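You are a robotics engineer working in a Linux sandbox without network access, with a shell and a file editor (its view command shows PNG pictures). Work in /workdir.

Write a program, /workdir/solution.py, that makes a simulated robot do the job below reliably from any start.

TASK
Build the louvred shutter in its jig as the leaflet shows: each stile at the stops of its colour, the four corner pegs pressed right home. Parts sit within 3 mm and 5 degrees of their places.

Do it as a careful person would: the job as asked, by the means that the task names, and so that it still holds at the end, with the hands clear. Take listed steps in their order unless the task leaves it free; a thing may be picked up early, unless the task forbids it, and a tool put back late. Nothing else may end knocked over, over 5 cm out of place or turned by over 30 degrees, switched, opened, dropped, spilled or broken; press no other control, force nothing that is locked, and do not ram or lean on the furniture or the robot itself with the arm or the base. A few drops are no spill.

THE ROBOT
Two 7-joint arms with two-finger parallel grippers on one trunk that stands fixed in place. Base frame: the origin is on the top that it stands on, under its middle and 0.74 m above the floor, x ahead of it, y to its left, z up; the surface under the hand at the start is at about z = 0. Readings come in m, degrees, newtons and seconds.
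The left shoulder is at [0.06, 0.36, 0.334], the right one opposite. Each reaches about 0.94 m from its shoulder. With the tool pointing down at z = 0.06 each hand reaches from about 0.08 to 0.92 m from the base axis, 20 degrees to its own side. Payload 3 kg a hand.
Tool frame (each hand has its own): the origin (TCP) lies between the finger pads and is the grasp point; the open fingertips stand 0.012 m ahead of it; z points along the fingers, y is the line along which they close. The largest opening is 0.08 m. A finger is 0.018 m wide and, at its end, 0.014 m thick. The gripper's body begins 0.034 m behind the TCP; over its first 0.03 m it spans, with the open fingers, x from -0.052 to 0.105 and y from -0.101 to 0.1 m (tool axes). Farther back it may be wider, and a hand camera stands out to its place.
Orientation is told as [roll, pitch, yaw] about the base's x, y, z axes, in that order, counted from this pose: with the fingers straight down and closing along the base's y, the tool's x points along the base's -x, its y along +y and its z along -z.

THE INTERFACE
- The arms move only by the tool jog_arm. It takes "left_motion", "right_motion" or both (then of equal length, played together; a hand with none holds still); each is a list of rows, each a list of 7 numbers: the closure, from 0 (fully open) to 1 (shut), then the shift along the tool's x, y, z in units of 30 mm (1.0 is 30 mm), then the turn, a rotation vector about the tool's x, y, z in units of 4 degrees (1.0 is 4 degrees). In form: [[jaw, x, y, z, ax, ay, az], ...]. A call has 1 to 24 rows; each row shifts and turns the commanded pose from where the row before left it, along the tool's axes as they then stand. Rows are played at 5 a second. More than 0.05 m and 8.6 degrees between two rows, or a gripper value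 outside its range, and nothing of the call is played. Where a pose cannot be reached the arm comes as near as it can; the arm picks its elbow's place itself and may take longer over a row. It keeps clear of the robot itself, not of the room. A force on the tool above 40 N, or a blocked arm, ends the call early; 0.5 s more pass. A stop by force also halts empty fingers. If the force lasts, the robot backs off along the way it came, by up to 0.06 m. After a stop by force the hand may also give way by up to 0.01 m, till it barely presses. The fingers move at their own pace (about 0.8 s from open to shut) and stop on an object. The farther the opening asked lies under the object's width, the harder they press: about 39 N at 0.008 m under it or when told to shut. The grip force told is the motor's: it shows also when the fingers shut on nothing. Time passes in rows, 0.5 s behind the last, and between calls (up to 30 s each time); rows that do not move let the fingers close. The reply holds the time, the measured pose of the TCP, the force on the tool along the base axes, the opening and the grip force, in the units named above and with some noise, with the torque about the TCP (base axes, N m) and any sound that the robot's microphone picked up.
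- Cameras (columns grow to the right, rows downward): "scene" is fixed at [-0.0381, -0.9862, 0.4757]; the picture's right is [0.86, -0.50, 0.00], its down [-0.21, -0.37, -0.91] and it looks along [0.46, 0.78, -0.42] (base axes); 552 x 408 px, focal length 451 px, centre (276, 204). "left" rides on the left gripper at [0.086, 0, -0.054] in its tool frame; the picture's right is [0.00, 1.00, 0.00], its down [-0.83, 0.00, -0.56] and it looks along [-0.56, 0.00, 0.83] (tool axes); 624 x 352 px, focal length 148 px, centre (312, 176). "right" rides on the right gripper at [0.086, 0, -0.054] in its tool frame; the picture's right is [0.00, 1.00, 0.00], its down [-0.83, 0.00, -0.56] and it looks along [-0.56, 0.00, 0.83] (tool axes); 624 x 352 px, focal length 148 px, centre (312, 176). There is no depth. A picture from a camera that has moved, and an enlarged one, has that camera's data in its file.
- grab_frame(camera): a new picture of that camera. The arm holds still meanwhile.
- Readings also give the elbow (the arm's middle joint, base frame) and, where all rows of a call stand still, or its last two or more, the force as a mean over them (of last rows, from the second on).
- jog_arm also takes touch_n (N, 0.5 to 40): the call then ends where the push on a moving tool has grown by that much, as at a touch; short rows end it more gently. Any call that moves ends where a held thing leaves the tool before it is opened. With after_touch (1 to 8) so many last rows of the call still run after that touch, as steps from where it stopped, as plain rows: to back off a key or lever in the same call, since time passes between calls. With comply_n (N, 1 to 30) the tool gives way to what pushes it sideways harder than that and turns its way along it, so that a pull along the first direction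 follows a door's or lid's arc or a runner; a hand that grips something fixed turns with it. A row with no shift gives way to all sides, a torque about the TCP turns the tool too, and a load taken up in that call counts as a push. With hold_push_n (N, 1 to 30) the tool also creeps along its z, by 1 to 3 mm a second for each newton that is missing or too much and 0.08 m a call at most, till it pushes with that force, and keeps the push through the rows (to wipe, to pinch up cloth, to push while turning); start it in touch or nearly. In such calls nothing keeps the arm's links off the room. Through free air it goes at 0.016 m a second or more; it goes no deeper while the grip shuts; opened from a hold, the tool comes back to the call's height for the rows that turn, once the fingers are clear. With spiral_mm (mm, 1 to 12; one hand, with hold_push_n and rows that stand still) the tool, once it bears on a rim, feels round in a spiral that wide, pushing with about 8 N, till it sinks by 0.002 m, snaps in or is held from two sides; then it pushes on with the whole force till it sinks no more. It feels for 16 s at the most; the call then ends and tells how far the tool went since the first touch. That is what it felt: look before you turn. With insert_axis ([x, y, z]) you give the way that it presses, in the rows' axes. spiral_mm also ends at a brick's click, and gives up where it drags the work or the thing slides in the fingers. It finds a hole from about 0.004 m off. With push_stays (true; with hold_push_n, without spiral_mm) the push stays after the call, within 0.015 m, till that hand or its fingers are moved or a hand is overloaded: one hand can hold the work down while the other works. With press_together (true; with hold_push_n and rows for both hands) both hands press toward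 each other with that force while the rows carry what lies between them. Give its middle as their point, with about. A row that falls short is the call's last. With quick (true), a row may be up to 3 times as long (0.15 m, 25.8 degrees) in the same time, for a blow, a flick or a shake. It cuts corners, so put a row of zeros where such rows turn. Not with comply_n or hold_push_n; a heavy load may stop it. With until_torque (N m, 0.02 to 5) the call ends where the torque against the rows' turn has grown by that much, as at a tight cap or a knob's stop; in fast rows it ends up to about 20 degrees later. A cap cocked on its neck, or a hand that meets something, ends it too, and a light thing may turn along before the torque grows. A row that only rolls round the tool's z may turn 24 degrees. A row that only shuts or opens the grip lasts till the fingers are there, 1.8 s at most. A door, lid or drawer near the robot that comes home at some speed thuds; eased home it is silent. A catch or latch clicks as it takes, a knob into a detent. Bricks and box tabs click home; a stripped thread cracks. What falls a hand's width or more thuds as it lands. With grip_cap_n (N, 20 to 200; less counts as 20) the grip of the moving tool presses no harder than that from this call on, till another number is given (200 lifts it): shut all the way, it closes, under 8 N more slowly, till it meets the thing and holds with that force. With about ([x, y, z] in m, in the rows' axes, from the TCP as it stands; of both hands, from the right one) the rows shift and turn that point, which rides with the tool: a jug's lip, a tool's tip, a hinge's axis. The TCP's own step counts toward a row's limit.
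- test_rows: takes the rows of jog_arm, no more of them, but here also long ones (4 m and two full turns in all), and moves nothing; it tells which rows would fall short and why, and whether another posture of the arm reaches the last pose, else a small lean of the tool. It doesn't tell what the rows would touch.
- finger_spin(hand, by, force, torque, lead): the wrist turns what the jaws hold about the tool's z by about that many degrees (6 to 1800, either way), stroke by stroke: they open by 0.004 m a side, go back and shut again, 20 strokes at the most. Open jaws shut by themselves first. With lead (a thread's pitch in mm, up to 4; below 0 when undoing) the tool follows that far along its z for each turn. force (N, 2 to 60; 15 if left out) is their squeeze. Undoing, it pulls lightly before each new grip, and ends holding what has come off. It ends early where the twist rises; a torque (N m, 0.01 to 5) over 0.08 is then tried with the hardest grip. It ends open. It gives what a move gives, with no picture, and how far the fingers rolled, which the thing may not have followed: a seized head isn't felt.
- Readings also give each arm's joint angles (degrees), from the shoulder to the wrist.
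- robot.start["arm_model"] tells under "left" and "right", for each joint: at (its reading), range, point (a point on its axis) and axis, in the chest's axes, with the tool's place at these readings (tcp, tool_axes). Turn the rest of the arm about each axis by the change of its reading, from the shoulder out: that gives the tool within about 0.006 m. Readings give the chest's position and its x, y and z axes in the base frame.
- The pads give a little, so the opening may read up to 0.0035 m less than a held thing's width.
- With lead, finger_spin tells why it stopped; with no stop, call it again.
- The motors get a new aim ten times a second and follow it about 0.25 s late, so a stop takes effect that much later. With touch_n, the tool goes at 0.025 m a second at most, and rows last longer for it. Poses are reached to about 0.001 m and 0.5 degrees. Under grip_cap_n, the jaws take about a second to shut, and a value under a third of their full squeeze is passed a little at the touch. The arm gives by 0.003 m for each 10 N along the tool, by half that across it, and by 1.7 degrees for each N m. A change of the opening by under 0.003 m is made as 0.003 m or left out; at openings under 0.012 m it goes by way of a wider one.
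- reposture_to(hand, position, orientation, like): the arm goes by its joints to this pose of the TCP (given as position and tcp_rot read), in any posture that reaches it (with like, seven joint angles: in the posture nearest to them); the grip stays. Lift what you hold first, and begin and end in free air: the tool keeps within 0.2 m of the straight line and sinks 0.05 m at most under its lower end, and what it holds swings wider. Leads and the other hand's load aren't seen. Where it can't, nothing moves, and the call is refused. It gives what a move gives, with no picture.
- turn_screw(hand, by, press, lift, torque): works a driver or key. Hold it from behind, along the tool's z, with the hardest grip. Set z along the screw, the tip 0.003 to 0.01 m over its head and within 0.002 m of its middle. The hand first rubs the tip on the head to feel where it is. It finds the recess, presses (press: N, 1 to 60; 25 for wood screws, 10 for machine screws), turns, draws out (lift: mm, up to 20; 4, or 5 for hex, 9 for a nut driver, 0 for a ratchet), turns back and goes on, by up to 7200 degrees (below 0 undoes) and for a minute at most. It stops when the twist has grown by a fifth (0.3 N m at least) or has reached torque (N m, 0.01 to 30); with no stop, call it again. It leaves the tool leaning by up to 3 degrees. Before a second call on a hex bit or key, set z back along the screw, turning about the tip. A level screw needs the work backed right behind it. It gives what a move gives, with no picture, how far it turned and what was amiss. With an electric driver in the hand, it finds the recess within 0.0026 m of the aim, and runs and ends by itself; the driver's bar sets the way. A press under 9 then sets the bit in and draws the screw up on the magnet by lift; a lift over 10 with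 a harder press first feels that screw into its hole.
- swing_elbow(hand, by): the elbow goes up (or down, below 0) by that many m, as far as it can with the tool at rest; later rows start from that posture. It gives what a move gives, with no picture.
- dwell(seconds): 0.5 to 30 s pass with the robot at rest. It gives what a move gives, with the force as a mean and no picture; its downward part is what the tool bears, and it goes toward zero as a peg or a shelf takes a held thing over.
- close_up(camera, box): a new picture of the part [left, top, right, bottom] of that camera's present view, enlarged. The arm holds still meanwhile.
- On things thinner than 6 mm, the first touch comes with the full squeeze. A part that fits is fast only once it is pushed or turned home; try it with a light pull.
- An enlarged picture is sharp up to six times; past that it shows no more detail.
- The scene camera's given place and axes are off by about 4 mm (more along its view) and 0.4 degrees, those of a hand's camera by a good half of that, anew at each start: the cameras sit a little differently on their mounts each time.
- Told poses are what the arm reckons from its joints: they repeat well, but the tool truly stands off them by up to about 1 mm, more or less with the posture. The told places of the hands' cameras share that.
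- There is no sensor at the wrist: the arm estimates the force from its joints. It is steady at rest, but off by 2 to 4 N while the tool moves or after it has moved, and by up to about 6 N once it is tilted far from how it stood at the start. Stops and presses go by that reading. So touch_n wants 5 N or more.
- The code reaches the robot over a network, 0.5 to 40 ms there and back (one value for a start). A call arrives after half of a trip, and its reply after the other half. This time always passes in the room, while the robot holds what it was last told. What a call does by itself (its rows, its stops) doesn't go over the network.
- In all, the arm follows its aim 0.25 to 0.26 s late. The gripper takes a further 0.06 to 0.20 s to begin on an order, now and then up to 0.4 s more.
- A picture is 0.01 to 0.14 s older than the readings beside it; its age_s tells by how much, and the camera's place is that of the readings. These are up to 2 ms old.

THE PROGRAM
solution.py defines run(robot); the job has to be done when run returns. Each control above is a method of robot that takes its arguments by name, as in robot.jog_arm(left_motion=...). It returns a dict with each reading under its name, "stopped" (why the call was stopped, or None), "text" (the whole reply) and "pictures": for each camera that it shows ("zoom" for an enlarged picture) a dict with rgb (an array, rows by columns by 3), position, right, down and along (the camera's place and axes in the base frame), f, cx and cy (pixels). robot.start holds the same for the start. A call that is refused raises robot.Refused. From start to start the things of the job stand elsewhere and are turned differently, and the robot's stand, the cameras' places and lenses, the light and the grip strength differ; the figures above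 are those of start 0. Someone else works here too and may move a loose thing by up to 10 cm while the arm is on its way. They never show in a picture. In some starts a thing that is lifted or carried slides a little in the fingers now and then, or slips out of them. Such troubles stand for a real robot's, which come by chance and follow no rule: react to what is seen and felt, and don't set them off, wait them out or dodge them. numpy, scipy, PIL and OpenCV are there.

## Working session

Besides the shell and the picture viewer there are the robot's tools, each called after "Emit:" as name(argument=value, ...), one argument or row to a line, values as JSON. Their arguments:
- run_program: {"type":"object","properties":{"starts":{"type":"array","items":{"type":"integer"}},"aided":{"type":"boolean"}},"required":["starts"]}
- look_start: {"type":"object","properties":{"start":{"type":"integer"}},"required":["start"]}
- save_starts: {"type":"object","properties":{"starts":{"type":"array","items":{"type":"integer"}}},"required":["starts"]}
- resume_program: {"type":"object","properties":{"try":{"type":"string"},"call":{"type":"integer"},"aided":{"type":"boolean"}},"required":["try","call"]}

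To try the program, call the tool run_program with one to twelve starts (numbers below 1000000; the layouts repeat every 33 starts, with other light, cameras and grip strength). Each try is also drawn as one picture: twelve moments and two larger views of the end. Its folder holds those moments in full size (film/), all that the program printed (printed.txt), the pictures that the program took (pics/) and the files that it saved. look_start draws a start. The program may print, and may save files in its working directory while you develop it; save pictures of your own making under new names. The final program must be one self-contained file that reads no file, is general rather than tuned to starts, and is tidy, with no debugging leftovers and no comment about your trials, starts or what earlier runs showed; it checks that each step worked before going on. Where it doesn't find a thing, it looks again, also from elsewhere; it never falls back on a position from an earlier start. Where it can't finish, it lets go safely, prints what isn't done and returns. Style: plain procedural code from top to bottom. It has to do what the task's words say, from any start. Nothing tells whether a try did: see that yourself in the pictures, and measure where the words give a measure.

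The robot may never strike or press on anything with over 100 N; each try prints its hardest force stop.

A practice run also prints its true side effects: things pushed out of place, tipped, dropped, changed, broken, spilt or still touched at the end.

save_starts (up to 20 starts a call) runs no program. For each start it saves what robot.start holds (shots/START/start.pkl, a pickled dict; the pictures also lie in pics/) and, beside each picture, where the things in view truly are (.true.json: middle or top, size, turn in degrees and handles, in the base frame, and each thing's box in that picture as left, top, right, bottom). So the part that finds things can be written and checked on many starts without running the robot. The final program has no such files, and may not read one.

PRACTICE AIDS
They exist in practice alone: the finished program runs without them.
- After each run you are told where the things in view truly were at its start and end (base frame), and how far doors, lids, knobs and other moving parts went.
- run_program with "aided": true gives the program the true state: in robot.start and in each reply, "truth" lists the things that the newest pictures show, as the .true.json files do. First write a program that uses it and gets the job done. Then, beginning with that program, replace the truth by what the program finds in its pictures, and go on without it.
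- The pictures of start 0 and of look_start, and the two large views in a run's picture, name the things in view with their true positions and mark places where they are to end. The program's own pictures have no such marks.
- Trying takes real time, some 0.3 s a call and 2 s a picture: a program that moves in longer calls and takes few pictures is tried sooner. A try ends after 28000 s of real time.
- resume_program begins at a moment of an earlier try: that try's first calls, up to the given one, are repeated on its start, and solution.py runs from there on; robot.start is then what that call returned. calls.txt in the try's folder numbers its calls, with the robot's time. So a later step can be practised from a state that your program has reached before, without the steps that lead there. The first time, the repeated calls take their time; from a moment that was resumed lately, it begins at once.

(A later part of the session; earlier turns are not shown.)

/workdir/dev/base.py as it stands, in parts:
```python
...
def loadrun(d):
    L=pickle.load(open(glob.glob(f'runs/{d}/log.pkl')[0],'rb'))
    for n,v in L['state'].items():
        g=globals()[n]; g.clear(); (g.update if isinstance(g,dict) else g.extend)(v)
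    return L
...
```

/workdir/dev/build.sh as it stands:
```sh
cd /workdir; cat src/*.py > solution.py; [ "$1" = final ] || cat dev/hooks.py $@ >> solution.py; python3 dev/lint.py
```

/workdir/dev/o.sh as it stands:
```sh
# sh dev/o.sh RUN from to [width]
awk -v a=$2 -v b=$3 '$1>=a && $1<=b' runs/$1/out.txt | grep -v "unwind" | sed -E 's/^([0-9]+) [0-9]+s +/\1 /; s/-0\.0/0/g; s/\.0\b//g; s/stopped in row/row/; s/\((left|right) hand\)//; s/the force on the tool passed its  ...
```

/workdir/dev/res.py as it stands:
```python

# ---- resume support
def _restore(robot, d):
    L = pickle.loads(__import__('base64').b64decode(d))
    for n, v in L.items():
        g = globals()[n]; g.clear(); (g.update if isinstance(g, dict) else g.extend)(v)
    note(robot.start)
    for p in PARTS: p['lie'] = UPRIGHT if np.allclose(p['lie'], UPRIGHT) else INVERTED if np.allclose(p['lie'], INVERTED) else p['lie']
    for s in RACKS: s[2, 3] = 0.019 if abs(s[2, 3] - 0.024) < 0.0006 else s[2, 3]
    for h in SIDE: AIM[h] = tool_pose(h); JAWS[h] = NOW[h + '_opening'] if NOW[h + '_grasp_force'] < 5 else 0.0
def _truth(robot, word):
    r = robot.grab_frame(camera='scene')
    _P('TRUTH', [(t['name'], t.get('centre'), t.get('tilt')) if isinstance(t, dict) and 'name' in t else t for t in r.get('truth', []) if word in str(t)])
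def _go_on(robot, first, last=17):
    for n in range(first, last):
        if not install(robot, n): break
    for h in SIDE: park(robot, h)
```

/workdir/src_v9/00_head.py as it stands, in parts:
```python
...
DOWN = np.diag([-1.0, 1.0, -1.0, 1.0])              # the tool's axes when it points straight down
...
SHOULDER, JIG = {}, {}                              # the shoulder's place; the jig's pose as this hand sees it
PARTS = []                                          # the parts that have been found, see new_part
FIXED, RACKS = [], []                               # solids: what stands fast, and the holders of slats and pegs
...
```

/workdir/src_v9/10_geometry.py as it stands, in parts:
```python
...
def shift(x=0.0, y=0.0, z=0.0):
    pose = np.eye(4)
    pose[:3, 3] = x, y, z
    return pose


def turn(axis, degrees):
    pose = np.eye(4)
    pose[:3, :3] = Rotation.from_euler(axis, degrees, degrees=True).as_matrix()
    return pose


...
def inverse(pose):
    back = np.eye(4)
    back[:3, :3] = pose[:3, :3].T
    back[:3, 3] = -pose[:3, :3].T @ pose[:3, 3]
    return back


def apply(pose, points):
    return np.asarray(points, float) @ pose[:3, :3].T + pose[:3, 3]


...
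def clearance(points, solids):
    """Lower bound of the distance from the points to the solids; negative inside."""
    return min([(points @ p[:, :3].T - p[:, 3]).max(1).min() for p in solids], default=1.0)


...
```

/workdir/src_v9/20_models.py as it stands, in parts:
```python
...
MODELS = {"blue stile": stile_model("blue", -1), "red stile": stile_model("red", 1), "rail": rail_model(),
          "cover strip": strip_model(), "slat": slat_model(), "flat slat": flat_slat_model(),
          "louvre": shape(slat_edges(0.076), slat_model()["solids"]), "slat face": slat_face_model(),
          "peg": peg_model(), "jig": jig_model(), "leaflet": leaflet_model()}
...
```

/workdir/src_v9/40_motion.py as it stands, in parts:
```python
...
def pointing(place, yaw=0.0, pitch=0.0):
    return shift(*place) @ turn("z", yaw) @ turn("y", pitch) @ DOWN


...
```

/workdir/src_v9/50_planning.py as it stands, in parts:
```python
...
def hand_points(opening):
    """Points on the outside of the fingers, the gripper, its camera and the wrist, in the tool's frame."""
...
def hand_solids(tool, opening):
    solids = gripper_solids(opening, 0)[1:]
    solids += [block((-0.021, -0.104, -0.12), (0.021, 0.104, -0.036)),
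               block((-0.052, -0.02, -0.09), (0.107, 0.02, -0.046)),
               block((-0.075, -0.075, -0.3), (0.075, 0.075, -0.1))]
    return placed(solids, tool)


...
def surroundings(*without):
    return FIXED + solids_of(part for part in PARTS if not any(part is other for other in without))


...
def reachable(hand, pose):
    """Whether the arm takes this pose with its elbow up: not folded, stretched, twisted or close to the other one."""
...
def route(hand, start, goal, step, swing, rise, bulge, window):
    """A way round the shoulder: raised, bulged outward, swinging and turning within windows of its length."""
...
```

View /workdir/v/a.png

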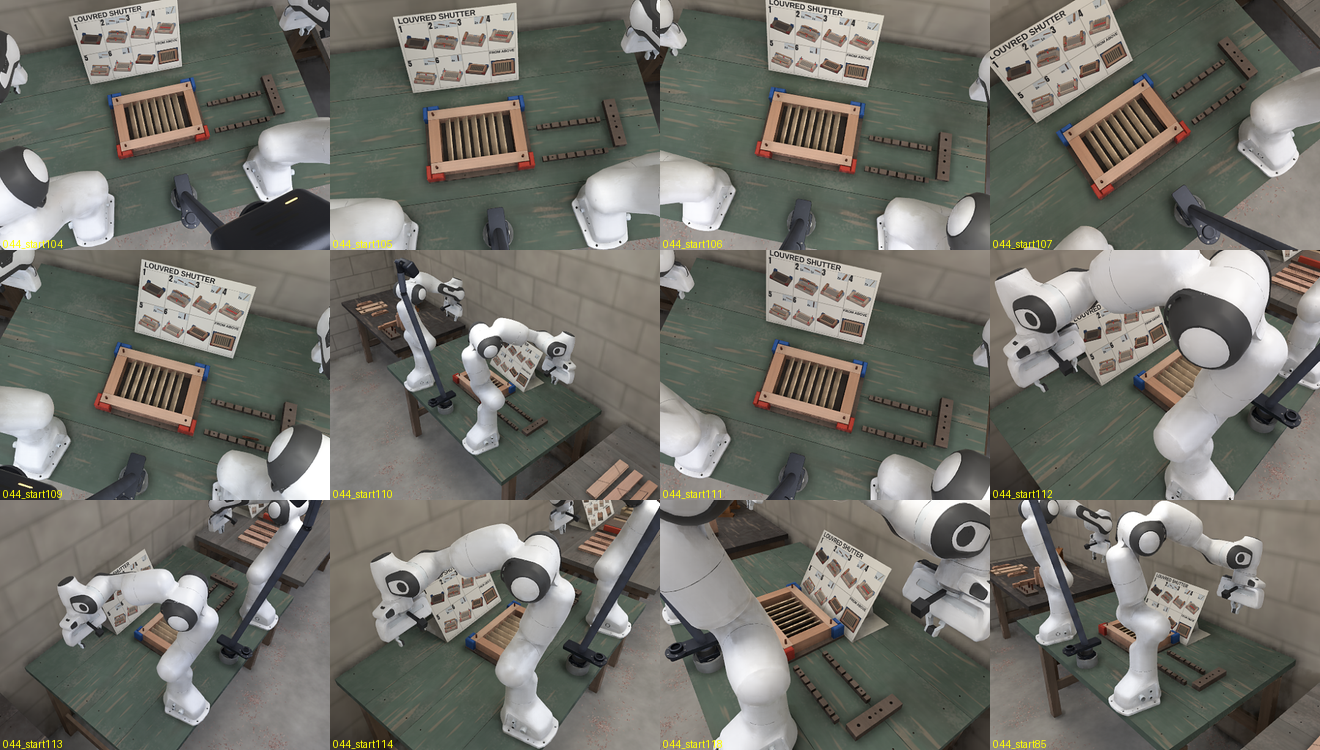

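```bash
cd /workdir && sed -n 1,54p src/50_planning.py; sed -n 135,400p src/50_planning.py
```

```text
# ---------------------------------------------------------------- keeping clear and within reach

def hand_points(opening):
    """Points on the outside of the fingers, the gripper, its camera and the wrist, in the tool's frame."""
    half = opening / 2
    points = [(x, half + y, z) for y in (0.001, 0.0055, 0.01, 0.0145)
              for x, z in ((0.002, 0.012), (0.006, 0.012), (0.009, 0.009), (0.009, -0.007))]
    points += [(0.011, half + 0.02, -0.018), (0.011, half + 0.026, -0.03)]
    points += [(0.016, y, -0.036) for y in np.linspace(0, 0.092, 9)]
    points += [(0.016, 0.098, -0.04), (0.018, 0.101, -0.047), (0.02, 0.101, -0.07), (0.02, 0.104, -0.12)]
    points = [(a * x, b * y, z) for x, y, z in points for a in (-1, 1) for b in (-1, 1)]
    points += [(x, y, z) for y in (-0.02, 0, 0.02)
               for x, z in ((-0.052, -0.046), (-0.052, -0.085), (0.074, -0.058), (0.09, -0.048), (0.107, -0.068))]
    points += [(radius * np.cos(a), radius * np.sin(a), z) for a in np.arange(8) * np.pi / 4
               for radius, z in ((0.09, -0.13), (0.06, -0.2), (0.06, -0.29))]
    return np.array(points)


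def hand_solids(tool, opening):
    solids = gripper_solids(opening, 0)[1:]
    solids += [block((-0.021, -0.104, -0.12), (0.021, 0.104, -0.036)),
               block((-0.052, -0.02, -0.09), (0.107, 0.02, -0.046)),
               block((-0.075, -0.075, -0.3), (0.075, 0.075, -0.1))]
    return placed(solids, tool)


def giver_solids(part):
    """The hand that holds the part, if any does."""
    if not part["hand"]:
        return []
    grip = inverse(part["held"])
    return hand_solids(part["pose"] @ grip, span(part, grip))


def solids_of(parts):
    return [solid for part in parts for solid in placed(MODELS[part["kind"]]["solids"], part["pose"])]


def surroundings(*without):
    return FIXED + solids_of(part for part in PARTS if not any(part is other for other in without))


def polar(hand, pose):
    """Radius, bearing and height of the tool about the shoulder, its unwrapped yaw, and its lean."""
    x, y, _ = pose[:3, 3] - SHOULDER[hand]
    bearing = np.degrees(np.arctan2(y, x))
    upright = pose @ DOWN
    yaw = np.degrees(np.arctan2(upright[1, 0] - upright[0, 1], upright[0, 0] + upright[1, 1]))
    middle = bearing - 45 * SIDE[hand]
    yaw = middle + (yaw - middle + 180) % 360 - 180
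    lean = Rotation.from_matrix((turn("z", -yaw) @ upright)[:3, :3]).as_rotvec()
    return np.r_[np.hypot(x, y), bearing, pose[2, 3], yaw, lean]


    if apart(AIM[hand], goal)[0] > 0.02:
        unwind(robot, hand)
        travel(robot, hand, goal)


def make_room(robot, hand):
    if not holds(OTHER[hand]):
        park(robot, OTHER[hand])


def approach(robot, hand, goal, opening):
    """Bring the empty hand to the goal, with the other one out of the way. Tells whether it got there."""
    make_room(robot, hand)
    unwind(robot, hand)
    JAWS[hand] = opening
    return not travel(robot, hand, goal)


def viewpoints(hand, target, distance, yaws, pitches):
    """Those poses, with the hand's camera that far from the target and aimed at it, that are free and within reach."""
    poses = [pointing((0, 0, 0), yaw, pitch) for yaw in yaws for pitch in pitches]
    poses = [shift(*(target - apply(pose @ LENS[hand]["mount"], (0, 0, distance)))) @ pose for pose in poses]
    return [pose for pose in poses
            if reachable(hand, pose) and clearance(apply(pose, hand_points(WIDE)), surroundings()) > 0.025]


def look_from(robot, hand, target, distance, yaw=0.0, pitch=34.0):
    """Point the hand's camera at the target from that far, at about that pitch. Tells whether it got there."""
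    make_room(robot, hand)
    poses = viewpoints(hand, target, distance, [yaw], np.arange(pitch, -12, -6))
    return bool(poses) and not travel(robot, hand, poses[0])


def look_round(robot, hand, points, distance):
    """Pictures of these points from three sides that lie far apart."""
    def spanned(poses):
        a, b, c = [(pose @ LENS[hand]["mount"])[:3, 3] for pose in poses]
        return np.linalg.norm(np.cross(b - a, c - a))

    make_room(robot, hand)
    unwind(robot, hand)
    poses = viewpoints(hand, np.mean(points, 0), distance, range(-120, 121, 30), (6, 20, 34, 50))
    return [picture(robot, hand, points) for pose in max(itertools.combinations(poses, 3), key=spanned, default=poses)
            if not travel(robot, hand, pose)]


def middle_of(kind):
    return shift(z=MODELS[kind]["size"][2] / 2)


def between_pads(part):
    """The pose that the pads will give the part, rolled upright about its upper edge, and the way to lift it."""
    if part["hand"]:
        return part["pose"], (part["pose"] @ part["lie"])[:3, 2]
    height = np.abs(MODELS[part["kind"]]["size"] @ part["lie"][:3, 2])
    top = part["pose"] @ middle_of(part["kind"]) @ part["lie"] @ shift(z=max(0.0, height / 2 - 0.004))
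    roll, pitch, yaw = Rotation.from_matrix(top[:3, :3]).as_euler("xyz", degrees=True)
    level = shift(*top[:3, 3]) @ turn("xyz", (np.clip(roll, -15, 15) * (abs(roll) > 8), pitch * part["fallen"], yaw))
    return level @ inverse(top) @ part["pose"], level[:3, 2]


def next_lies(part):
    """The sides by which the other hand can take a part over; each handing over rolls it by a quarter turn."""
    return FLANKS if part["lie"] is INVERTED else [UPRIGHT]


def meetings(hand, part, grip):
    """Poses in which this hand can hold out a part that isn't upright, with its next side toward the other hand."""
    kind, poses, slant = part["kind"], [], np.eye(4)
    for lie, sign in itertools.product(next_lies(part), (1, -1) if MODELS[kind]["period"] == 180 else (1,)):
        sides = [-grip[:3, 2], sign * lie[:3, 2]]
        slant[:3, :3] = Rotation.align_vectors([(0, SIDE[hand], 1), (0, -SIDE[hand], 1)], sides)[0].as_matrix()
        poses += [shift(0.38, 0, 0.2) @ turn("z", swing) @ turn("y", 20) @ slant @ inverse(middle_of(kind))
                  for swing in (0, -30, 30)]
    return poses


def held_out(part, hand, pose, tool):
    """The part, in this pose and in that hand, as the other hand finds it: with its next side free."""
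    part = dict(part, hand=hand, **topmost(part["kind"], pose, next_lies(part)))
    return dict(part, held=inverse(tool) @ part["pose"])


def grip_options(part, seat):
    """All grips within reach, the easiest first: (hand, grip, way, the tool's pose at taking and at giving)."""
    kind, tipped = part["kind"], part["lie"] is not UPRIGHT
    height, offsets = (SIDE_GRIPS if tipped else GRIPS)[kind]
    frame = middle_of(kind) @ part["lie"] if tipped else UPRIGHT
    yaws = range(0, 360, 30) if kind == "peg" and not tipped else (0, 180)
    pose, up = between_pads(part)
    options = []
    for hand, offset, yaw, pitch in itertools.product(SIDE, offsets, yaws, (0, 6, 12, 18, 22, 26, 30, -6, -12, -17)):
        grip = frame @ pointing((offset, 0, height + 0.004 * np.sin(np.radians(abs(pitch)))), yaw, pitch)
        taking = pose @ grip
        if hand == part["hand"] or not all(reachable(hand, shift(*(up * rise)) @ taking) for rise in (0, 0.04, 0.08)):
            continue
        for way in meetings(hand, part, grip) if tipped else MODELS[kind]["turns"]:
            giving = way @ grip if tipped else entry(kind, JIG[hand] @ seat) @ way @ grip
            if all(reachable(hand, shift(z=rise) @ giving) for rise in (0, 0.06)):
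                first, last = polar(hand, taking), polar(hand, giving)
                rolls = [abs(place[3] - place[1] + 30 * SIDE[hand]) for place in (first, last)]
                cost = abs(offset) / 0.02 + max(pitch / 15, -pitch / 6) + (rolls[0] + 1.5 * rolls[1]) / 120
                cost += 10 * first[0] + (3 * abs(way[0, 2] + giving[0, 2]) if tipped else 40 * abs(way[1, 2]))
                options.append((cost, (hand, grip, way, taking, giving)))
    return [option for _, option in sorted(options, key=lambda item: item[0])]


def room_for(tool, opening, away, solids):
    """The hand's clearance in this pose and just off it."""
    points = apply(tool, hand_points(opening))
    return clearance(np.vstack([points + rise * np.array(away) for rise in (0.001, 0.012, 0.024)]), solids)


def choose_grip(part, seat):
    """The hand, the tool's pose in the part's frame and the part's turn in its seat; None if nothing fits.

    For a part that isn't upright, the pose in which it is to be handed over stands for the turn.
    """
    solids, beside, up = surroundings(part) + RACKS, giver_solids(part), between_pads(part)[1]
    best, room = None, -0.002
    for hand, grip, way, taking, giving in grip_options(part, seat):
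        gap = min(room_for(taking, span(part, grip) + 0.012, up, solids + beside),
                  room_for(giving, span(part, grip) + 0.007, (0, 0, 1), solids))
        if gap < room + 0.0003 or blocked(taking):
            continue
        if part["lie"] is UPRIGHT or choose_grip(held_out(part, hand, way, giving), seat):
            best, room = (hand, grip, way), gap
            if gap > (0.015 if beside else 0.002):
                break
    return best


def blocked(tool):
    """Whether a grip in about this pose has already failed."""
    return any(np.less(apart(tool, other), (0.008, 25)).all() for other in BLOCKED)


def span(part, grip):
    return np.linalg.norm(grip[:3, 1] * MODELS[part["kind"]]["size"])


def choose_pinch(part):
    """Any way to get hold of a fallen part: the hand, the tool's pose, the way up and the opening; or None.

    The pads turn what lies aslant between them into line; a peg may also be held by its ends.
    """
    kind, solids = part["kind"], surroundings(part) + RACKS
    size = np.abs(MODELS[kind]["size"] @ part["lie"][:3, :3])
    if kind == "peg":
        ways = [(abs(slant - 90) / 40 + 100 * abs(x), turn("z", slant) @ shift(x))
                for slant in range(0, 180, 10) for x in (0, -0.005, 0.005)]
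    else:
        ways = [(abs(roll) / 20 + 4 * abs(share), turn("x", roll) @ shift(share * size[0]))
                for roll in range(-75, 76, 15) for share in (0, -0.15, 0.15, -0.3, 0.3, -0.43, 0.43)]
    options = []
    for (cost, way), yaw, pitch, hand in itertools.product(ways, (0, 180), (0, 8, 16, 26, -8, -20), SIDE):
        frame = part["pose"] @ middle_of(kind) @ part["lie"] @ way
        tool, up = frame @ pointing((0, 0, 0.01), yaw, pitch), frame[:3, 2]
        opening = size @ np.abs(way[:3, 1]) + 0.012
        if all(reachable(hand, shift(*up * rise) @ tool) for rise in (0, 0.08)) and not blocked(tool):
            points = np.vstack([apply(tool, hand_points(opening)) + rise * up for rise in (0.002, 0.014, 0.026)])
            gap = min(clearance(points, solids), 0.005)
            if min(gap, points[:, 2].min()) > -0.001:
                options.append((cost + abs(pitch) / 30 - 500 * gap, hand, tool, up, opening))
    return min(options, key=lambda option: option[0])[1:] if options else None


def sliding_way(part, seat):
    """The shortest row of poses through which the part can be slid to where a hand can take it, or None."""
    start = shift(*(part["pose"] @ middle_of(part["kind"]))[:3, 3]) @ turn("z", heading(part["pose"] @ part["lie"]))
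    own = inverse(start) @ part["pose"]
    rim = apply(shift(z=0.004) @ own, MODELS[part["kind"]]["hull"])
    solids = [solid for solid in surroundings(part) + RACKS if clearance(start[None, :3, 3], [solid]) < 0.3]
    room = min(0.0, clearance(apply(start, rim), solids)) - 0.0005
    steps = [shift(x) @ turn("z", angle) for angle in (0, -4, 4) for x in (0.012, -0.012)]
    steps += [shift(y=0.006), shift(y=-0.006)]
    ways, seen, tried = [[start]], set(), set()
    for way in itertools.islice(ways, 4000):
        for pose in [way[-1] @ step for step in steps]:
            place = np.array([pose[0, 3] / 0.006, pose[1, 3] / 0.006, heading(pose) / 8])
            cell, patch = tuple(place.round()), tuple((place / 4).round())
            if cell in seen or abs(pose[1, 3]) > 0.58 or clearance(apply(pose, rim), solids) < room:
                continue
            seen.add(cell)
            ways.append(way + [pose])
            if patch not in tried and all(choose_grip(dict(part, pose=end @ own), seat) for end in ways[-1][-3::2]):
                return ways[-1]
            tried.add(patch)
    return None


def entry(kind, seat):
    """Where a part is let go: a slat steeply in the mouths of its grooves, a peg where its hole gets tight."""
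    if kind == "slat":
        return seat @ shift(z=GROOVE_LENGTH - 0.0055) @ turn("x", SLAT_TILT - GROOVE_SLANT) @ shift(z=-0.003)
    return seat @ shift(z=0.005) if kind == "peg" else seat
```

```bash
cd /workdir && sh dev/o.sh 044_start118 414 432 190; ls dev; cat dev/mkres.sh
```

```text
414 fit#102 red stile [413, 414] [237 30.1 12.5 0 0 -90] d (-0.5 0.3 0.3 0 0 0) sup 0.68
414 fit#103 blue stile [413, 414] [431.5 30.1 12.4 0 -0.1 -90] d (0 0.3 0.3 0 0 0) sup 0.84
414 fit#104 louvre [413, 414] [334.3 -51.8 21.5 35 0.1 0] d (0 -0.6 0.8 0 0 0) sup 1.00
414 <sits True
414 <install True
414 >install  11
414 >choose_grip cover strip[302.9 424.8 0.1 0 0 0.8] [97 0 47 0 0 -90]
414 <choose_grip <left,[60 0 14 0 0 0],[0 0 0 0 0 0]>
414 >pick  left cover strip[302.9 424.8 0.1 0 0 0.8] [60 0 14 0 0 0]
415 play r 18 [420 -520 320 0 15 0] err (-1.7 0.4 0.7 -0.2 -0.1 -0.1) F [-1, 1.3, 0.3] o 79.7   q[ 23 -24 -40 137 -19  78  -6]
416 play l 11 [362.9 425.6 70 0 0 0.8] err (-0.5 1 -0.6 0 -0.1 0) F [-0.4, 0.8, 0.8] o 48   
418 fit#105 cover strip [417, 418] [303.1 425.4 0 0 0.1 0.8] d (0.2 0.6 -0.1 0 0.1 0) sup 1.00
419 play l 11 [363.1 426.3 35 0 0 0.8] err (-0.8 0.9 -0.7 0 0 0) F [1, 1.1, 2] o 48 {'touch_n': 12}  
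422 settled (-0.7 -0.3 -0.6 0 0 0)
423 play l 9 [363.1 426.3 14 0 0 0.8] err (0 -0.5 0.5 0 0 0) F [-1.2, -0.2, 1.3] o 48 {'touch_n': 12}  
424 play l 4 [363.1 426.3 14 0 0 0.8] err (0.2 -0.3 -0.4 0 -0.2 0) F [-1.6, -0.4, 0.9] o 35.3   
425 play l 11 [363.1 426.3 64 0 0 0.8] err (-0.2 -0.3 -0.7 0.1 0 0) F [-0.8, 1.6, -3] o 35.3   
425 <pick True
425 >place  left cover strip[302.7 425.2 50 0.1 0.2 0.8] [97 0 47 0 0 -90] [0 0 0 0 0 0]
425 TRAVELFAIL no free way [432 -30 111.6 -0.1 -0.2 -90]
425 <place False
425 >put_down  left cover strip[302.7 425.2 50 0.1 0.2 0.8] <[302.9 424.8 0.1 0 0 0.8],[302.9 424.8 0.1 0 0 -179.2],[440.4 542.7 0.1 0 0 22.1],[440.4 542.7 0.1 0 0 -157.9]>
426 play l 10 [363.1 425.6 93.7 0 -0.2 0.8] err (-0.1 -0.2 -0.2 0.4 0.2 -0.7) F [1.6, 4, 1.2] o 35.7   
429 settled (0.3 -0.1 0 -0.1 -0.1 -0.4)
431 play l 32 [363.1 425.6 12 0 -0.2 0.8] err (1.2 -1 10.6 0.1 0.1 0.5) F [0.6, 0.5, -1] o 35.7 {'touch_n': 8} row 4 : TOUCH 
431 <put_down None
432 play l 4 [364.3 424.6 22.6 0.1 -0.1 1.3] err (-1.2 0 -0.3 0 0 0.5) F [0.8, 0.5, -0.2] o 42.5   
_state.py
base.py
build.sh
bundle.py
c.py
cal.pkl
cal0.py
cal1.py
cal2.py
calonly.py
clr.py
clr2.py
col.py
cy.py
drop.py
e1.py
ed.py
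ends.py
fal.py
g.sh
hooks.py
inh.py
jig0.py
jig1.py
jig2.py
kin.py
leaf.pkl
lf0.py
lf1.py
lf2.py
lib0.py
lint.py
mkres.sh
mont.py
mounts.pkl
o.sh
parts1.py
parts2.py
pc.py
pg.py
pg2.py
pg3.py
pv.py
refit.py
res.py
sf.py
show.py
side.py
slatstat.py
sum.py
sum2.py
sv.py
t1.py
t10.py
t11.py
t12.py
t13.py
t14.py
t15.py
t16.py
t2.py
t3.py
t4.py
t5.py
t6.py
t7.py
t8.py
t9.py
tile.py
tr.py
wall.py
# mkres.sh RUN CALL exp.py [more.py] : solution.py = src + hooks + state of RUN (parts as at CALL) + experiment (defines _run)
cd /workdir; python3 - "$1" "$2" > dev/_state.py <<'P'
import pickle,base64,sys
L=pickle.load(open(f'runs/{sys.argv[1]}/log.pkl','rb'));S=L['state']
S['PARTS']=L['views'][max(i for i in L['views'] if i<=int(sys.argv[2]))]['parts']
print('_STATE=%r'%base64.b64encode(pickle.dumps(S)))
P
shift; shift; sh dev/build.sh dev/res.py dev/_state.py $@
```

```bash
cd /workdir && cat dev/base.py; cat dev/res.py; cat dev/t16.py | head -40; cat src/00_head.py; cat dev/ed.py
```

```text
import os;os.environ['OPENBLAS_NUM_THREADS']='1'
import cv2,numpy as np,pickle,time,json
from scipy.spatial.transform import Rotation
np.set_printoptions(precision=2,suppress=True,linewidth=170)
exec(open('dev/show.py').read())
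import glob
for _f in sorted(glob.glob('src/*.py')): exec(compile(open(_f).read(),_f,'exec'))
MOUNT.update(left=np.eye(4),right=np.eye(4))
def six(T): return np.r_[T[:3,3]*1000,Rotation.from_matrix(T[:3,:3]).as_euler('xyz',degrees=True)]
def mkview(z):
    T=np.eye(4);T[:3,:3]=Rotation.from_matrix(np.c_[z['right'],z['down'],z['along']]).as_matrix();T[:3,3]=z['position']
    tool=np.eye(4);tool[:3,3],tool[:3,:3]=z['tool']
    return dict(told=T,hand=z['hand'],f=z['f'],centre=np.array([z['cx'],z['cy']])-0.5,image=cv2.GaussianBlur(z['rgb'].astype(np.float32),(0,0),0.7),tool=tool,opening=z['opening'],tag=z['tag'])
def draw(view,items,solids=(),k=1):
    im=cv2.resize(view['image'].clip(0,255).astype(np.uint8),None,fx=k,fy=k,interpolation=cv2.INTER_CUBIC)
    for model,pose in items:
        P=apply(pose,model['points']);s=in_sight(view,P,placed(model['solids'],pose)+list(solids))
        for u,v in (project(view,P[s])+0.5)*k-0.5: cv2.circle(im,(int(u*16),int(v*16)),14,(0,255,255),-1,cv2.LINE_AA,4)
    return im
def load(s,run='006'): return [mkview(z) for z in pickle.load(open(f'runs/{run}_start{s}/log.pkl','rb'))]
def loadrun(d):
    L=pickle.load(open(glob.glob(f'runs/{d}/log.pkl')[0],'rb'))
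    for n,v in L['state'].items():
        g=globals()[n]; g.clear(); (g.update if isinstance(g,dict) else g.extend)(v)
    return L
def getview(L,i): v=dict(L['views'][i]);v['image']=np.float32(cv2.imdecode(v['image'],1));return v

# ---- resume support
def _restore(robot, d):
    L = pickle.loads(__import__('base64').b64decode(d))
    for n, v in L.items():
        g = globals()[n]; g.clear(); (g.update if isinstance(g, dict) else g.extend)(v)
    note(robot.start)
    for p in PARTS: p['lie'] = UPRIGHT if np.allclose(p['lie'], UPRIGHT) else INVERTED if np.allclose(p['lie'], INVERTED) else p['lie']
    for s in RACKS: s[2, 3] = 0.019 if abs(s[2, 3] - 0.024) < 0.0006 else s[2, 3]
    for h in SIDE: AIM[h] = tool_pose(h); JAWS[h] = NOW[h + '_opening'] if NOW[h + '_grasp_force'] < 5 else 0.0
def _truth(robot, word):
    r = robot.grab_frame(camera='scene')
    _P('TRUTH', [(t['name'], t.get('centre'), t.get('tilt')) if isinstance(t, dict) and 'name' in t else t for t in r.get('truth', []) if word in str(t)])
def _go_on(robot, first, last=17):
    for n in range(first, last):
        if not install(robot, n): break
    for h in SIDE: park(robot, h)
exec(open('dev/base.py').read())
import re,sys
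run=sys.argv[1];L=loadrun(run);txt=open(f'runs/{run}/out.txt').read()
R=re.findall(r'^(\d+) \S+ +>calibrate +(\w+).*?^(\d+) \S+ +<calibrate',txt,re.S|re.M)
for a,hand,b in R[1:]:
    V=[getview(L,i) for i in L['views'] if int(a)<i<=int(b)];ims=[]
    for v in V:
        p,s=fit([v],MODELS['jig'],JIG[hand],(0,)*6,(0.001,));p2,s2=fit([v],MODELS['jig'],JIG[hand],(.01,.01,.01,2,2,2),(0.004,0.002,0.001))
        print(hand,v['id'],'%.2f %.2f'%(s,s2),six(p2));ims.append(lab(draw(v,[(MODELS['jig'],JIG[hand])]),v['id']))
tile(ims,'v/a.png',3,0.8)
"""Build the louvred shutter in its jig: two stiles, two rails, seven slats, two cover strips and four pegs.

The hands' cameras find the jig and the parts by colour and measure them by fitting models of their edges.
Each part is picked up, measured in the fingers, fed in by feel and then checked in its seat.
A part that has been moved or has slipped out is looked for and fetched anew, from hand to hand if it lies on its side.

Poses are 4 x 4 matrices; lengths are in m, angles in degrees and forces in N.
"""
import contextlib
import itertools

import cv2
import numpy as np
from scipy import ndimage
from scipy.spatial.transform import Rotation

# The robot
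SIDE = {"left": 1, "right": -1}
OTHER = {"left": "right", "right": "left"}
DOWN = np.diag([-1.0, 1.0, -1.0, 1.0])              # the tool's axes when it points straight down
WIDE = 0.08                                         # the largest opening
FELL_SHORT = "the arm fell short"
EDGE_STEP, EDGE_NOISE = 5.0, 1.5                    # the faintest edge in grey levels; its scatter in pixels

# The bench and the kit
BENCH_DEPTH = 0.77
PLATE, STOPS, HOLDERS = 0.012, 0.059, 0.025         # heights of the jig's floor, its stops and the parts' holders
GROOVE_SLANT, GROOVE_LENGTH = 35.0, 0.0328
GROOVE_MOUTHS = 0.0041 + 0.032 * np.arange(-3, 4)   # along a stile
UPRIGHT = np.eye(4)

# Feeding parts in
SLAT_TILT = 21.0                                    # the most that the hand can lean between the rails
DIP_TILT, INSET, PLAY = 3.0, 0.0025, 0.0005         # a stile or rail dips in this far from its stop, and ends this near

# How far (x, y, z, roll, pitch, yaw) a thing that stands on the bench may be from where its colour shows it
ON_TOP = (0.02, 0.02, 0.001, 0.1, 0.1, 5)

# Places (hand, x, y) from which the whole bench can be looked over
STATIONS = [("left", 0.32, 0.4), ("left", 0.46, 0.42), ("right", 0.3, -0.38), ("right", 0.55, -0.38),
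            ("right", 0.42, -0.1), ("left", 0.3, 0.55), ("right", 0.36, -0.53), ("right", 0.64, -0.45),
            ("left", 0.6, 0.48), ("left", 0.36, 0.25), ("right", 0.3, -0.25), ("left", 0.22, 0.05)]

# What is known so far; the dictionaries other than NOW have one entry for each hand
NOW = {}                                            # the newest readings
AIM, JAWS, SPAN = {}, {}, {}                        # the commanded pose and opening; the width of the part to hold
LENS, MOUNT, GAIN = {}, {}, {}                      # the camera as told, its error on its mount, its white balance
SHOULDER, JIG = {}, {}                              # the shoulder's place; the jig's pose as this hand sees it
PARTS = []                                          # the parts that have been found, see new_part
FIXED, RACKS = [], []                               # solids: what stands fast, and the holders of slats and pegs
HOMES = []                                          # where the parts lay when they were found
BLOCKED = []                                        # grips that have failed for the present seat


import glob
def rep(a,b,cnt=1):
    fs=[f for f in glob.glob('/workdir/src/*.py')+['/workdir/dev/hooks.py'] if a in open(f).read()]
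    n=sum(open(f).read().count(a) for f in fs)
    assert n==cnt,(n,a)
    for f in fs:
        s=open(f).read();open(f,'w').write(s.replace(a,b))
def fn(name,new):
    import re
    for f in sorted(glob.glob('/workdir/src/*.py')):
        s=open(f).read();m=re.search(r'^def %s\(.*?(?=^\S|\Z)'%name,s.replace('\ndef %s('%name,'\ndef %s('%name),re.S|re.M) if ('def %s('%name) in s else None
        if m:
            i=m.start();m2=re.search(r'^\S',s[i+3:].split('\n',1)[1],re.M)
            j=len(s) if not m2 else i+3+len(s[i+3:].split('\n',1)[0])+1+m2.start()
            open(f,'w').write(s[:i]+(new.strip('\n')+'\n\n\n' if new.strip() else '')+s[j:]);return
    raise KeyError(name)
```

```bash
cd /workdir && cat > dev/t17.py <<'E'
exec(open('dev/base.py').read())
L=loadrun('044_start118');PARTS[:]=L['views'][418]['parts']
def T(v): 
    M=shift(*np.array(v[:3])/1000)@turn('xyz',v[3:]);return M
hand='left';start=T([363.1,426.3,64,0,0,0.8])@DOWN;goal=T([432,-30,111.6,-0.1,-0.2,-90])@DOWN
load=[p for p in PARTS if p['kind']=='cover strip' and abs(p['pose'][0,3]-0.303)<0.01][0]
held=inverse(start)@T([302.7,425.2,50,0.1,0.2,0.8])
hull=apply(held,MODELS['cover strip']['hull']);hp=hand_points(0.036);points=np.vstack([hp,hull]);print(np.linalg.norm(hull,axis=1).max())
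solids=surroundings(load)+hand_solids(pointing((0.42,-0.52,0.32),0,15),0.08)
print([clearance(apply(p,points),solids) for p in (start,goal)], SHOULDER)
for s in FIXED: print(np.round(s[:3,3],3), np.round(s[3,:3],3) if s.shape==(4,4) else s)
windows = ((0, 1), (0, 0.6), (0.4, 1))
for rise in (None,0,0.012,0.03,0.042,0.08,0.092,0.16):
    R=[]
    for w1,b,w2 in itertools.product(windows,(0, 0.04, -0.05, 0.08, -0.11),windows):
        poses=route(hand,start,goal,0.025,w1,rise,b,w2)
        g=[clearance(apply(p,points),solids) for p in poses]
        R.append((all(reachable(hand,p) for p in poses[2:-2]),round(min(g)*1000,1),int(np.argmin(g)),len(g),w1,b,w2))
    print(rise,sorted(R)[-2:],sorted(R,key=lambda r:r[1])[-1])
E
python3 dev/t17.py; grep -n "def clearance" -A16 src/10_geometry.py; grep -n "def block" -A10 src/10_geometry.py;  grep -n "leaflet" -B1 -A14 src/20_models.py | sed -n 1,40p
```

```text
0.23152101223462232
[np.float64(0.008365796451827168), np.float64(0.026800987380353358)] {'left': array([0.06, 0.36, 0.33]), 'right': array([ 0.06, -0.36,  0.33])}
[0.14 0.43 0.42] [[ 1.    0.    0.    0.13]
 [ 0.    1.    0.    0.43]
 [ 0.    0.    1.    0.42]
 [-1.    0.    0.    0.14]
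 [ 0.   -1.    0.   -0.28]
 [ 0.    0.   -1.    0.  ]
 [ 0.71 -0.71  0.   -0.14]
 [ 0.71  0.71  0.    0.37]
 [ 0.    0.    1.    0.42]
 [-0.71  0.71  0.    0.41]
 [-0.71 -0.71  0.   -0.1 ]
 [ 0.    0.   -1.    0.  ]]
[ 0.14 -0.28  0.42] [[ 1.    0.    0.    0.13]
 [ 0.    1.    0.   -0.28]
 [ 0.    0.    1.    0.42]
 [-1.    0.    0.    0.14]
 [ 0.   -1.    0.    0.43]
 [ 0.    0.   -1.    0.  ]
 [ 0.71 -0.71  0.    0.37]
 [ 0.71  0.71  0.   -0.14]
 [ 0.    0.    1.    0.42]
 [-0.71  0.71  0.   -0.1 ]
 [-0.71 -0.71  0.    0.41]
 [ 0.    0.   -1.    0.  ]]
[2. 2. 2.] [[ 1.    0.    0.    2.  ]
 [ 0.    1.    0.    2.  ]
 [ 0.    0.    1.    2.  ]
 [-1.   -0.   -0.   -0.77]
 [-0.   -1.   -0.    2.  ]
 [-0.   -0.   -1.    0.  ]]
[0.67 0.23 0.27] [[ 1.   -0.02  0.    0.67]
 [ 0.02  1.   -0.    0.23]
 [-0.    0.    1.    0.27]
 [-1.    0.02 -0.   -0.48]
 [-0.02 -1.    0.    0.19]
 [ 0.   -0.   -1.   -0.  ]
 [-0.87  0.02  0.5  -0.41]]
[0.47 0.22 0.01] [[ 1.    0.   -0.    0.47]
 [-0.    1.   -0.    0.22]
 [ 0.    0.    1.    0.01]
 [-1.   -0.    0.   -0.2 ]
 [ 0.   -1.    0.    0.16]
 [-0.   -0.   -1.   -0.  ]]
[0.41 0.16 0.02] [[ 1.    0.   -0.    0.41]
 [-0.    1.   -0.    0.16]
 [ 0.    0.    1.    0.02]
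 [-1.   -0.    0.   -0.26]
 [ 0.   -1.    0.    0.1 ]
 [-0.   -0.   -1.   -0.  ]
 [ 0.71  0.    0.71  0.3 ]
 [ 0.    0.71  0.71  0.12]
 [-0.71  0.    0.71 -0.17]
 [ 0.   -0.71  0.71  0.08]]
[0.47 0.22 0.06] [[ 1.    0.   -0.    0.47]
 [-0.    1.   -0.    0.22]
 [ 0.    0.    1.    0.06]
 [-1.   -0.    0.   -0.42]
 [ 0.   -1.    0.   -0.2 ]
 [-0.   -0.   -1.   -0.01]
 [ 0.71  0.    0.71  0.37]
 [ 0.    0.71  0.71  0.19]
 [-0.71  0.    0.71 -0.26]
 [ 0.   -0.71  0.71 -0.1 ]]
[0.47 0.2  0.06] [[ 1.    0.   -0.    0.47]
 [-0.    1.   -0.    0.2 ]
 [ 0.    0.    1.    0.06]
 [-1.   -0.    0.   -0.45]
 [ 0.   -1.    0.   -0.16]
 [-0.   -0.   -1.   -0.01]
 [ 0.71  0.    0.71  0.37]
 [ 0.    0.71  0.71  0.18]
 [-0.71  0.    0.71 -0.28]
 [ 0.   -0.71  0.71 -0.07]]
[ 0.47 -0.14  0.06] [[ 1.    0.   -0.    0.47]
 [-0.    1.   -0.   -0.14]
 [ 0.    0.    1.    0.06]
 [-1.   -0.    0.   -0.42]
 [ 0.   -1.    0.    0.16]
 [-0.   -0.   -1.   -0.01]
 [ 0.71  0.    0.71  0.37]
 [ 0.    0.71  0.71 -0.06]
 [-0.71  0.    0.71 -0.26]
 [ 0.   -0.71  0.71  0.15]]
[ 0.47 -0.1   0.06] [[ 1.    0.   -0.    0.47]
 [-0.    1.   -0.   -0.1 ]
 [ 0.    0.    1.    0.06]
 [-1.   -0.    0.   -0.45]
 [ 0.   -1.    0.    0.14]
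 [-0.   -0.   -1.   -0.01]
 [ 0.71  0.    0.71  0.37]
 [ 0.    0.71  0.71 -0.03]
 [-0.71  0.    0.71 -0.28]
 [ 0.   -0.71  0.71  0.14]]
[0.25 0.22 0.06] [[ 1.    0.   -0.    0.25]
 [-0.    1.   -0.    0.22]
 [ 0.    0.    1.    0.06]
 [-1.   -0.    0.   -0.2 ]
 [ 0.   -1.    0.   -0.2 ]
 [-0.   -0.   -1.   -0.01]
 [ 0.71  0.    0.71  0.22]
 [ 0.    0.71  0.71  0.19]
 [-0.71  0.    0.71 -0.1 ]
 [ 0.   -0.71  0.71 -0.1 ]]
[0.22 0.2  0.06] [[ 1.    0.   -0.    0.22]
 [-0.    1.   -0.    0.2 ]
 [ 0.    0.    1.    0.06]
 [-1.   -0.    0.   -0.2 ]
 [ 0.   -1.    0.   -0.16]
 [-0.   -0.   -1.   -0.01]
 [ 0.71  0.    0.71  0.19]
 [ 0.    0.71  0.71  0.18]
 [-0.71  0.    0.71 -0.1 ]
 [ 0.   -0.71  0.71 -0.07]]
[ 0.25 -0.14  0.06] [[ 1.    0.   -0.    0.25]
 [-0.    1.   -0.   -0.14]
 [ 0.    0.    1.    0.06]
 [-1.   -0.    0.   -0.2 ]
 [ 0.   -1.    0.    0.16]
 [-0.   -0.   -1.   -0.01]
 [ 0.71  0.    0.71  0.22]
 [ 0.    0.71  0.71 -0.06]
 [-0.71  0.    0.71 -0.1 ]
 [ 0.   -0.71  0.71  0.15]]
[ 0.22 -0.1   0.06] [[ 1.    0.   -0.    0.22]
 [-0.    1.   -0.   -0.1 ]
 [ 0.    0.    1.    0.06]
 [-1.   -0.    0.   -0.2 ]
 [ 0.   -1.    0.    0.14]
 [-0.   -0.   -1.   -0.01]
 [ 0.71  0.    0.71  0.19]
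 [ 0.    0.71  0.71 -0.03]
 [-0.71  0.    0.71 -0.1 ]
 [ 0.   -0.71  0.71  0.14]]
None [(True, np.float64(7.5), 11, 32, (0, 1), -0.05, (0, 0.6)), (True, np.float64(9.9), 11, 27, (0, 1), -0.05, (0, 1))] (False, np.float64(11.1), 0, 40, (0.4, 1), -0.11, (0, 0.6))
0 [(True, np.float64(-54.8), 16, 32, (0, 1), 0.08, (0, 0.6)), (True, np.float64(-24.1), 15, 29, (0.4, 1), -0.05, (0.4, 1))] (False, np.float64(8.4), 0, 41, (0.4, 1), -0.11, (0, 0.6))
0.012 [(False, np.float64(8.4), 0, 37, (0.4, 1), -0.11, (0, 1)), (False, np.float64(8.4), 0, 42, (0.4, 1), -0.11, (0, 0.6))] (False, np.float64(8.4), 0, 42, (0.4, 1), -0.11, (0, 0.6))
0.03 [(False, np.float64(8.4), 0, 39, (0.4, 1), -0.11, (0, 1)), (False, np.float64(8.4), 0, 44, (0.4, 1), -0.11, (0, 0.6))] (False, np.float64(8.4), 0, 44, (0.4, 1), -0.11, (0, 0.6))
0.042 [(False, np.float64(8.4), 0, 44, (0.4, 1), -0.05, (0, 0.6)), (False, np.float64(8.4), 0, 45, (0.4, 1), -0.11, (0, 0.6))] (False, np.float64(8.4), 0, 45, (0.4, 1), -0.11, (0, 0.6))
0.08 [(False, np.float64(8.4), 0, 47, (0.4, 1), -0.05, (0, 0.6)), (False, np.float64(8.4), 0, 48, (0.4, 1), -0.11, (0, 0.6))] (False, np.float64(8.4), 0, 48, (0.4, 1), -0.11, (0, 0.6))
0.092 [(False, np.float64(8.4), 0, 48, (0.4, 1), -0.05, (0, 0.6)), (False, np.float64(8.4), 0, 49, (0.4, 1), -0.11, (0, 0.6))] (False, np.float64(8.4), 0, 49, (0.4, 1), -0.11, (0, 0.6))
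0.16 [(False, np.float64(8.4), 0, 54, (0, 0.6), 0.08, (0.4, 1)), (False, np.float64(8.4), 0, 54, (0.4, 1), -0.11, (0, 0.6))] (False, np.float64(8.4), 0, 54, (0.4, 1), -0.11, (0, 0.6))
88:def clearance(points, solids):
89-    """Lower bound of the distance from the points to the solids; negative inside."""
90-    return min([(points @ p[:, :3].T - p[:, 3]).max(1).min() for p in solids], default=1.0)
91-
92-
93-def chain(points, closed=False):
94-    points = list(points) + (list(points[:1]) if closed else [])
95-    return list(zip(points[:-1], points[1:]))
96-
97-
98-def corners(low, high, z, inset=0.0):
99-    x0, y0, x1, y1 = low[0] + inset, low[1] + inset, high[0] - inset, high[1] - inset
100-    return [(x0, y0, z), (x1, y0, z), (x1, y1, z), (x0, y1, z)]
101-
102-
103-def block_edges(low, high, chamfer=0.0):
104-    foot, brow = corners(low, high, low[2]), corners(low, high, high[2] - chamfer)
57:def block(low, high, chamfer=0.0):
58-    """A box as half spaces (normal, offset); its top edges may be chamfered."""
59-    planes = [np.r_[axis, high[i]] for i, axis in enumerate(np.eye(3))]
60-    planes += [np.r_[-axis, -low[i]] for i, axis in enumerate(np.eye(3))]
61-    if chamfer:
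62-        planes += [(planes[i] + planes[2] - [0, 0, 0, chamfer]) / np.sqrt(2) for i in (0, 1, 3, 4)]
63-    return np.array(planes)
64-
65-
66-def placed(solids, pose):
67-    moved = []
--
103:def block_edges(low, high, chamfer=0.0):
104-    foot, brow = corners(low, high, low[2]), corners(low, high, high[2] - chamfer)
105-    edges = chain(foot, True) + chain(brow, True) + list(zip(foot, brow))
106-    if chamfer:
107-        edges += chain(corners(low, high, high[2], chamfer), True)
108-    return edges
109-
110-
111-def profile_edges(profile, half_width):
112-    """Edges of an (x, z) outline drawn out along y."""
113-    near, far = ([(x, side * half_width, z) for x, z in profile] for side in (-1, 1))
128-
129:def leaflet_model():
130-    """Its origin is the middle of the board's foot; the board leans back along x."""
131-    lean = turn("y", 30)
132-    edges = chain(apply(lean, [(0, -0.21, 0), (0, 0.21, 0), (0, 0.21, 0.304), (0, -0.21, 0.304)]), True)
133-    face = placed([np.array([[-1.0, 0, 0, 0]])], lean)[0]
134-    solids = [np.vstack([block((0, -0.21, 0), (0.195, 0.21, 0.266)), face])]
135-    probes = [("white", weight, 0.0, x0, x1, -0.2, 0.2)
136-              for weight, x0, x1 in ((1.0, 0.002, 0.014), (-1.0, -0.014, -0.002), (-2.0, -0.08, -0.002))]
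137-    for x, _, z in apply(lean, [(0, 0, up) for up in (0.02, 0.08, 0.14)]):
138-        probes += [("white", weight, z, x - 0.004, x + 0.004, side * y - 0.008, side * y + 0.008)
139-                   for side in (-1, 1) for y, weight in ((0.2, 0.5), (0.22, -0.5))]
140-        probes.append(("white", 1.0, z, x - 0.01, x + 0.01, -0.2, 0.2))
141-    return dict(shape(edges, solids, 0.006), probes=probes, period=360)
142-
143-
--
146-          "louvre": shape(slat_edges(0.076), slat_model()["solids"]), "slat face": slat_face_model(),
147:          "peg": peg_model(), "jig": jig_model(), "leaflet": leaflet_model()}
148-
149-# Grips from above: the height of the TCP over the part's foot, and the places along the part
150-GRIPS = {"blue stile": (0.031, np.r_[0, 0.0145 + 0.032 * np.arange(-3, 3)]),
151-         "red stile": (0.031, np.r_[0, 0.0145 + 0.032 * np.arange(-3, 3)]),
152-         "rail": (0.04, 0.015 * np.arange(-4, 5)),
153-         "cover strip": (0.014, 0.02 * np.arange(-4, 5)),
154-         "slat": (0.032, (-0.015, 0.0, 0.015)),
155-         "peg": (0.055, (0.0,))}
156-
157-# The same for a part that lies on its side, counted from its middle; they leave room for the other hand
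158-SIDE_GRIPS = {"blue stile": (0.013, (-0.04, 0.04, -0.06, 0.06)),
159-              "red stile": (0.013, (-0.04, 0.04, -0.06, 0.06)),
160-              "rail": (0.015, (-0.04, 0.04, -0.06, 0.06)),
161-              "cover strip": (0.013, (-0.06, 0.06)),
--
175-
176:# The seats in the jig's frame, in the order of the leaflet
177-SEATS = ([("blue stile", shift(0.097, 0, PLATE) @ turn("z", -90)),
178-          ("red stile", shift(-0.097, 0, PLATE) @ turn("z", -90))]
179-         + [("rail", shift(0, y, PLATE)) for y in (0.15, -0.15)]
180-         + [("slat", shift(0, -x, PLATE + 0.035) @ turn("x", GROOVE_SLANT) @ shift(z=-GROOVE_LENGTH))
```

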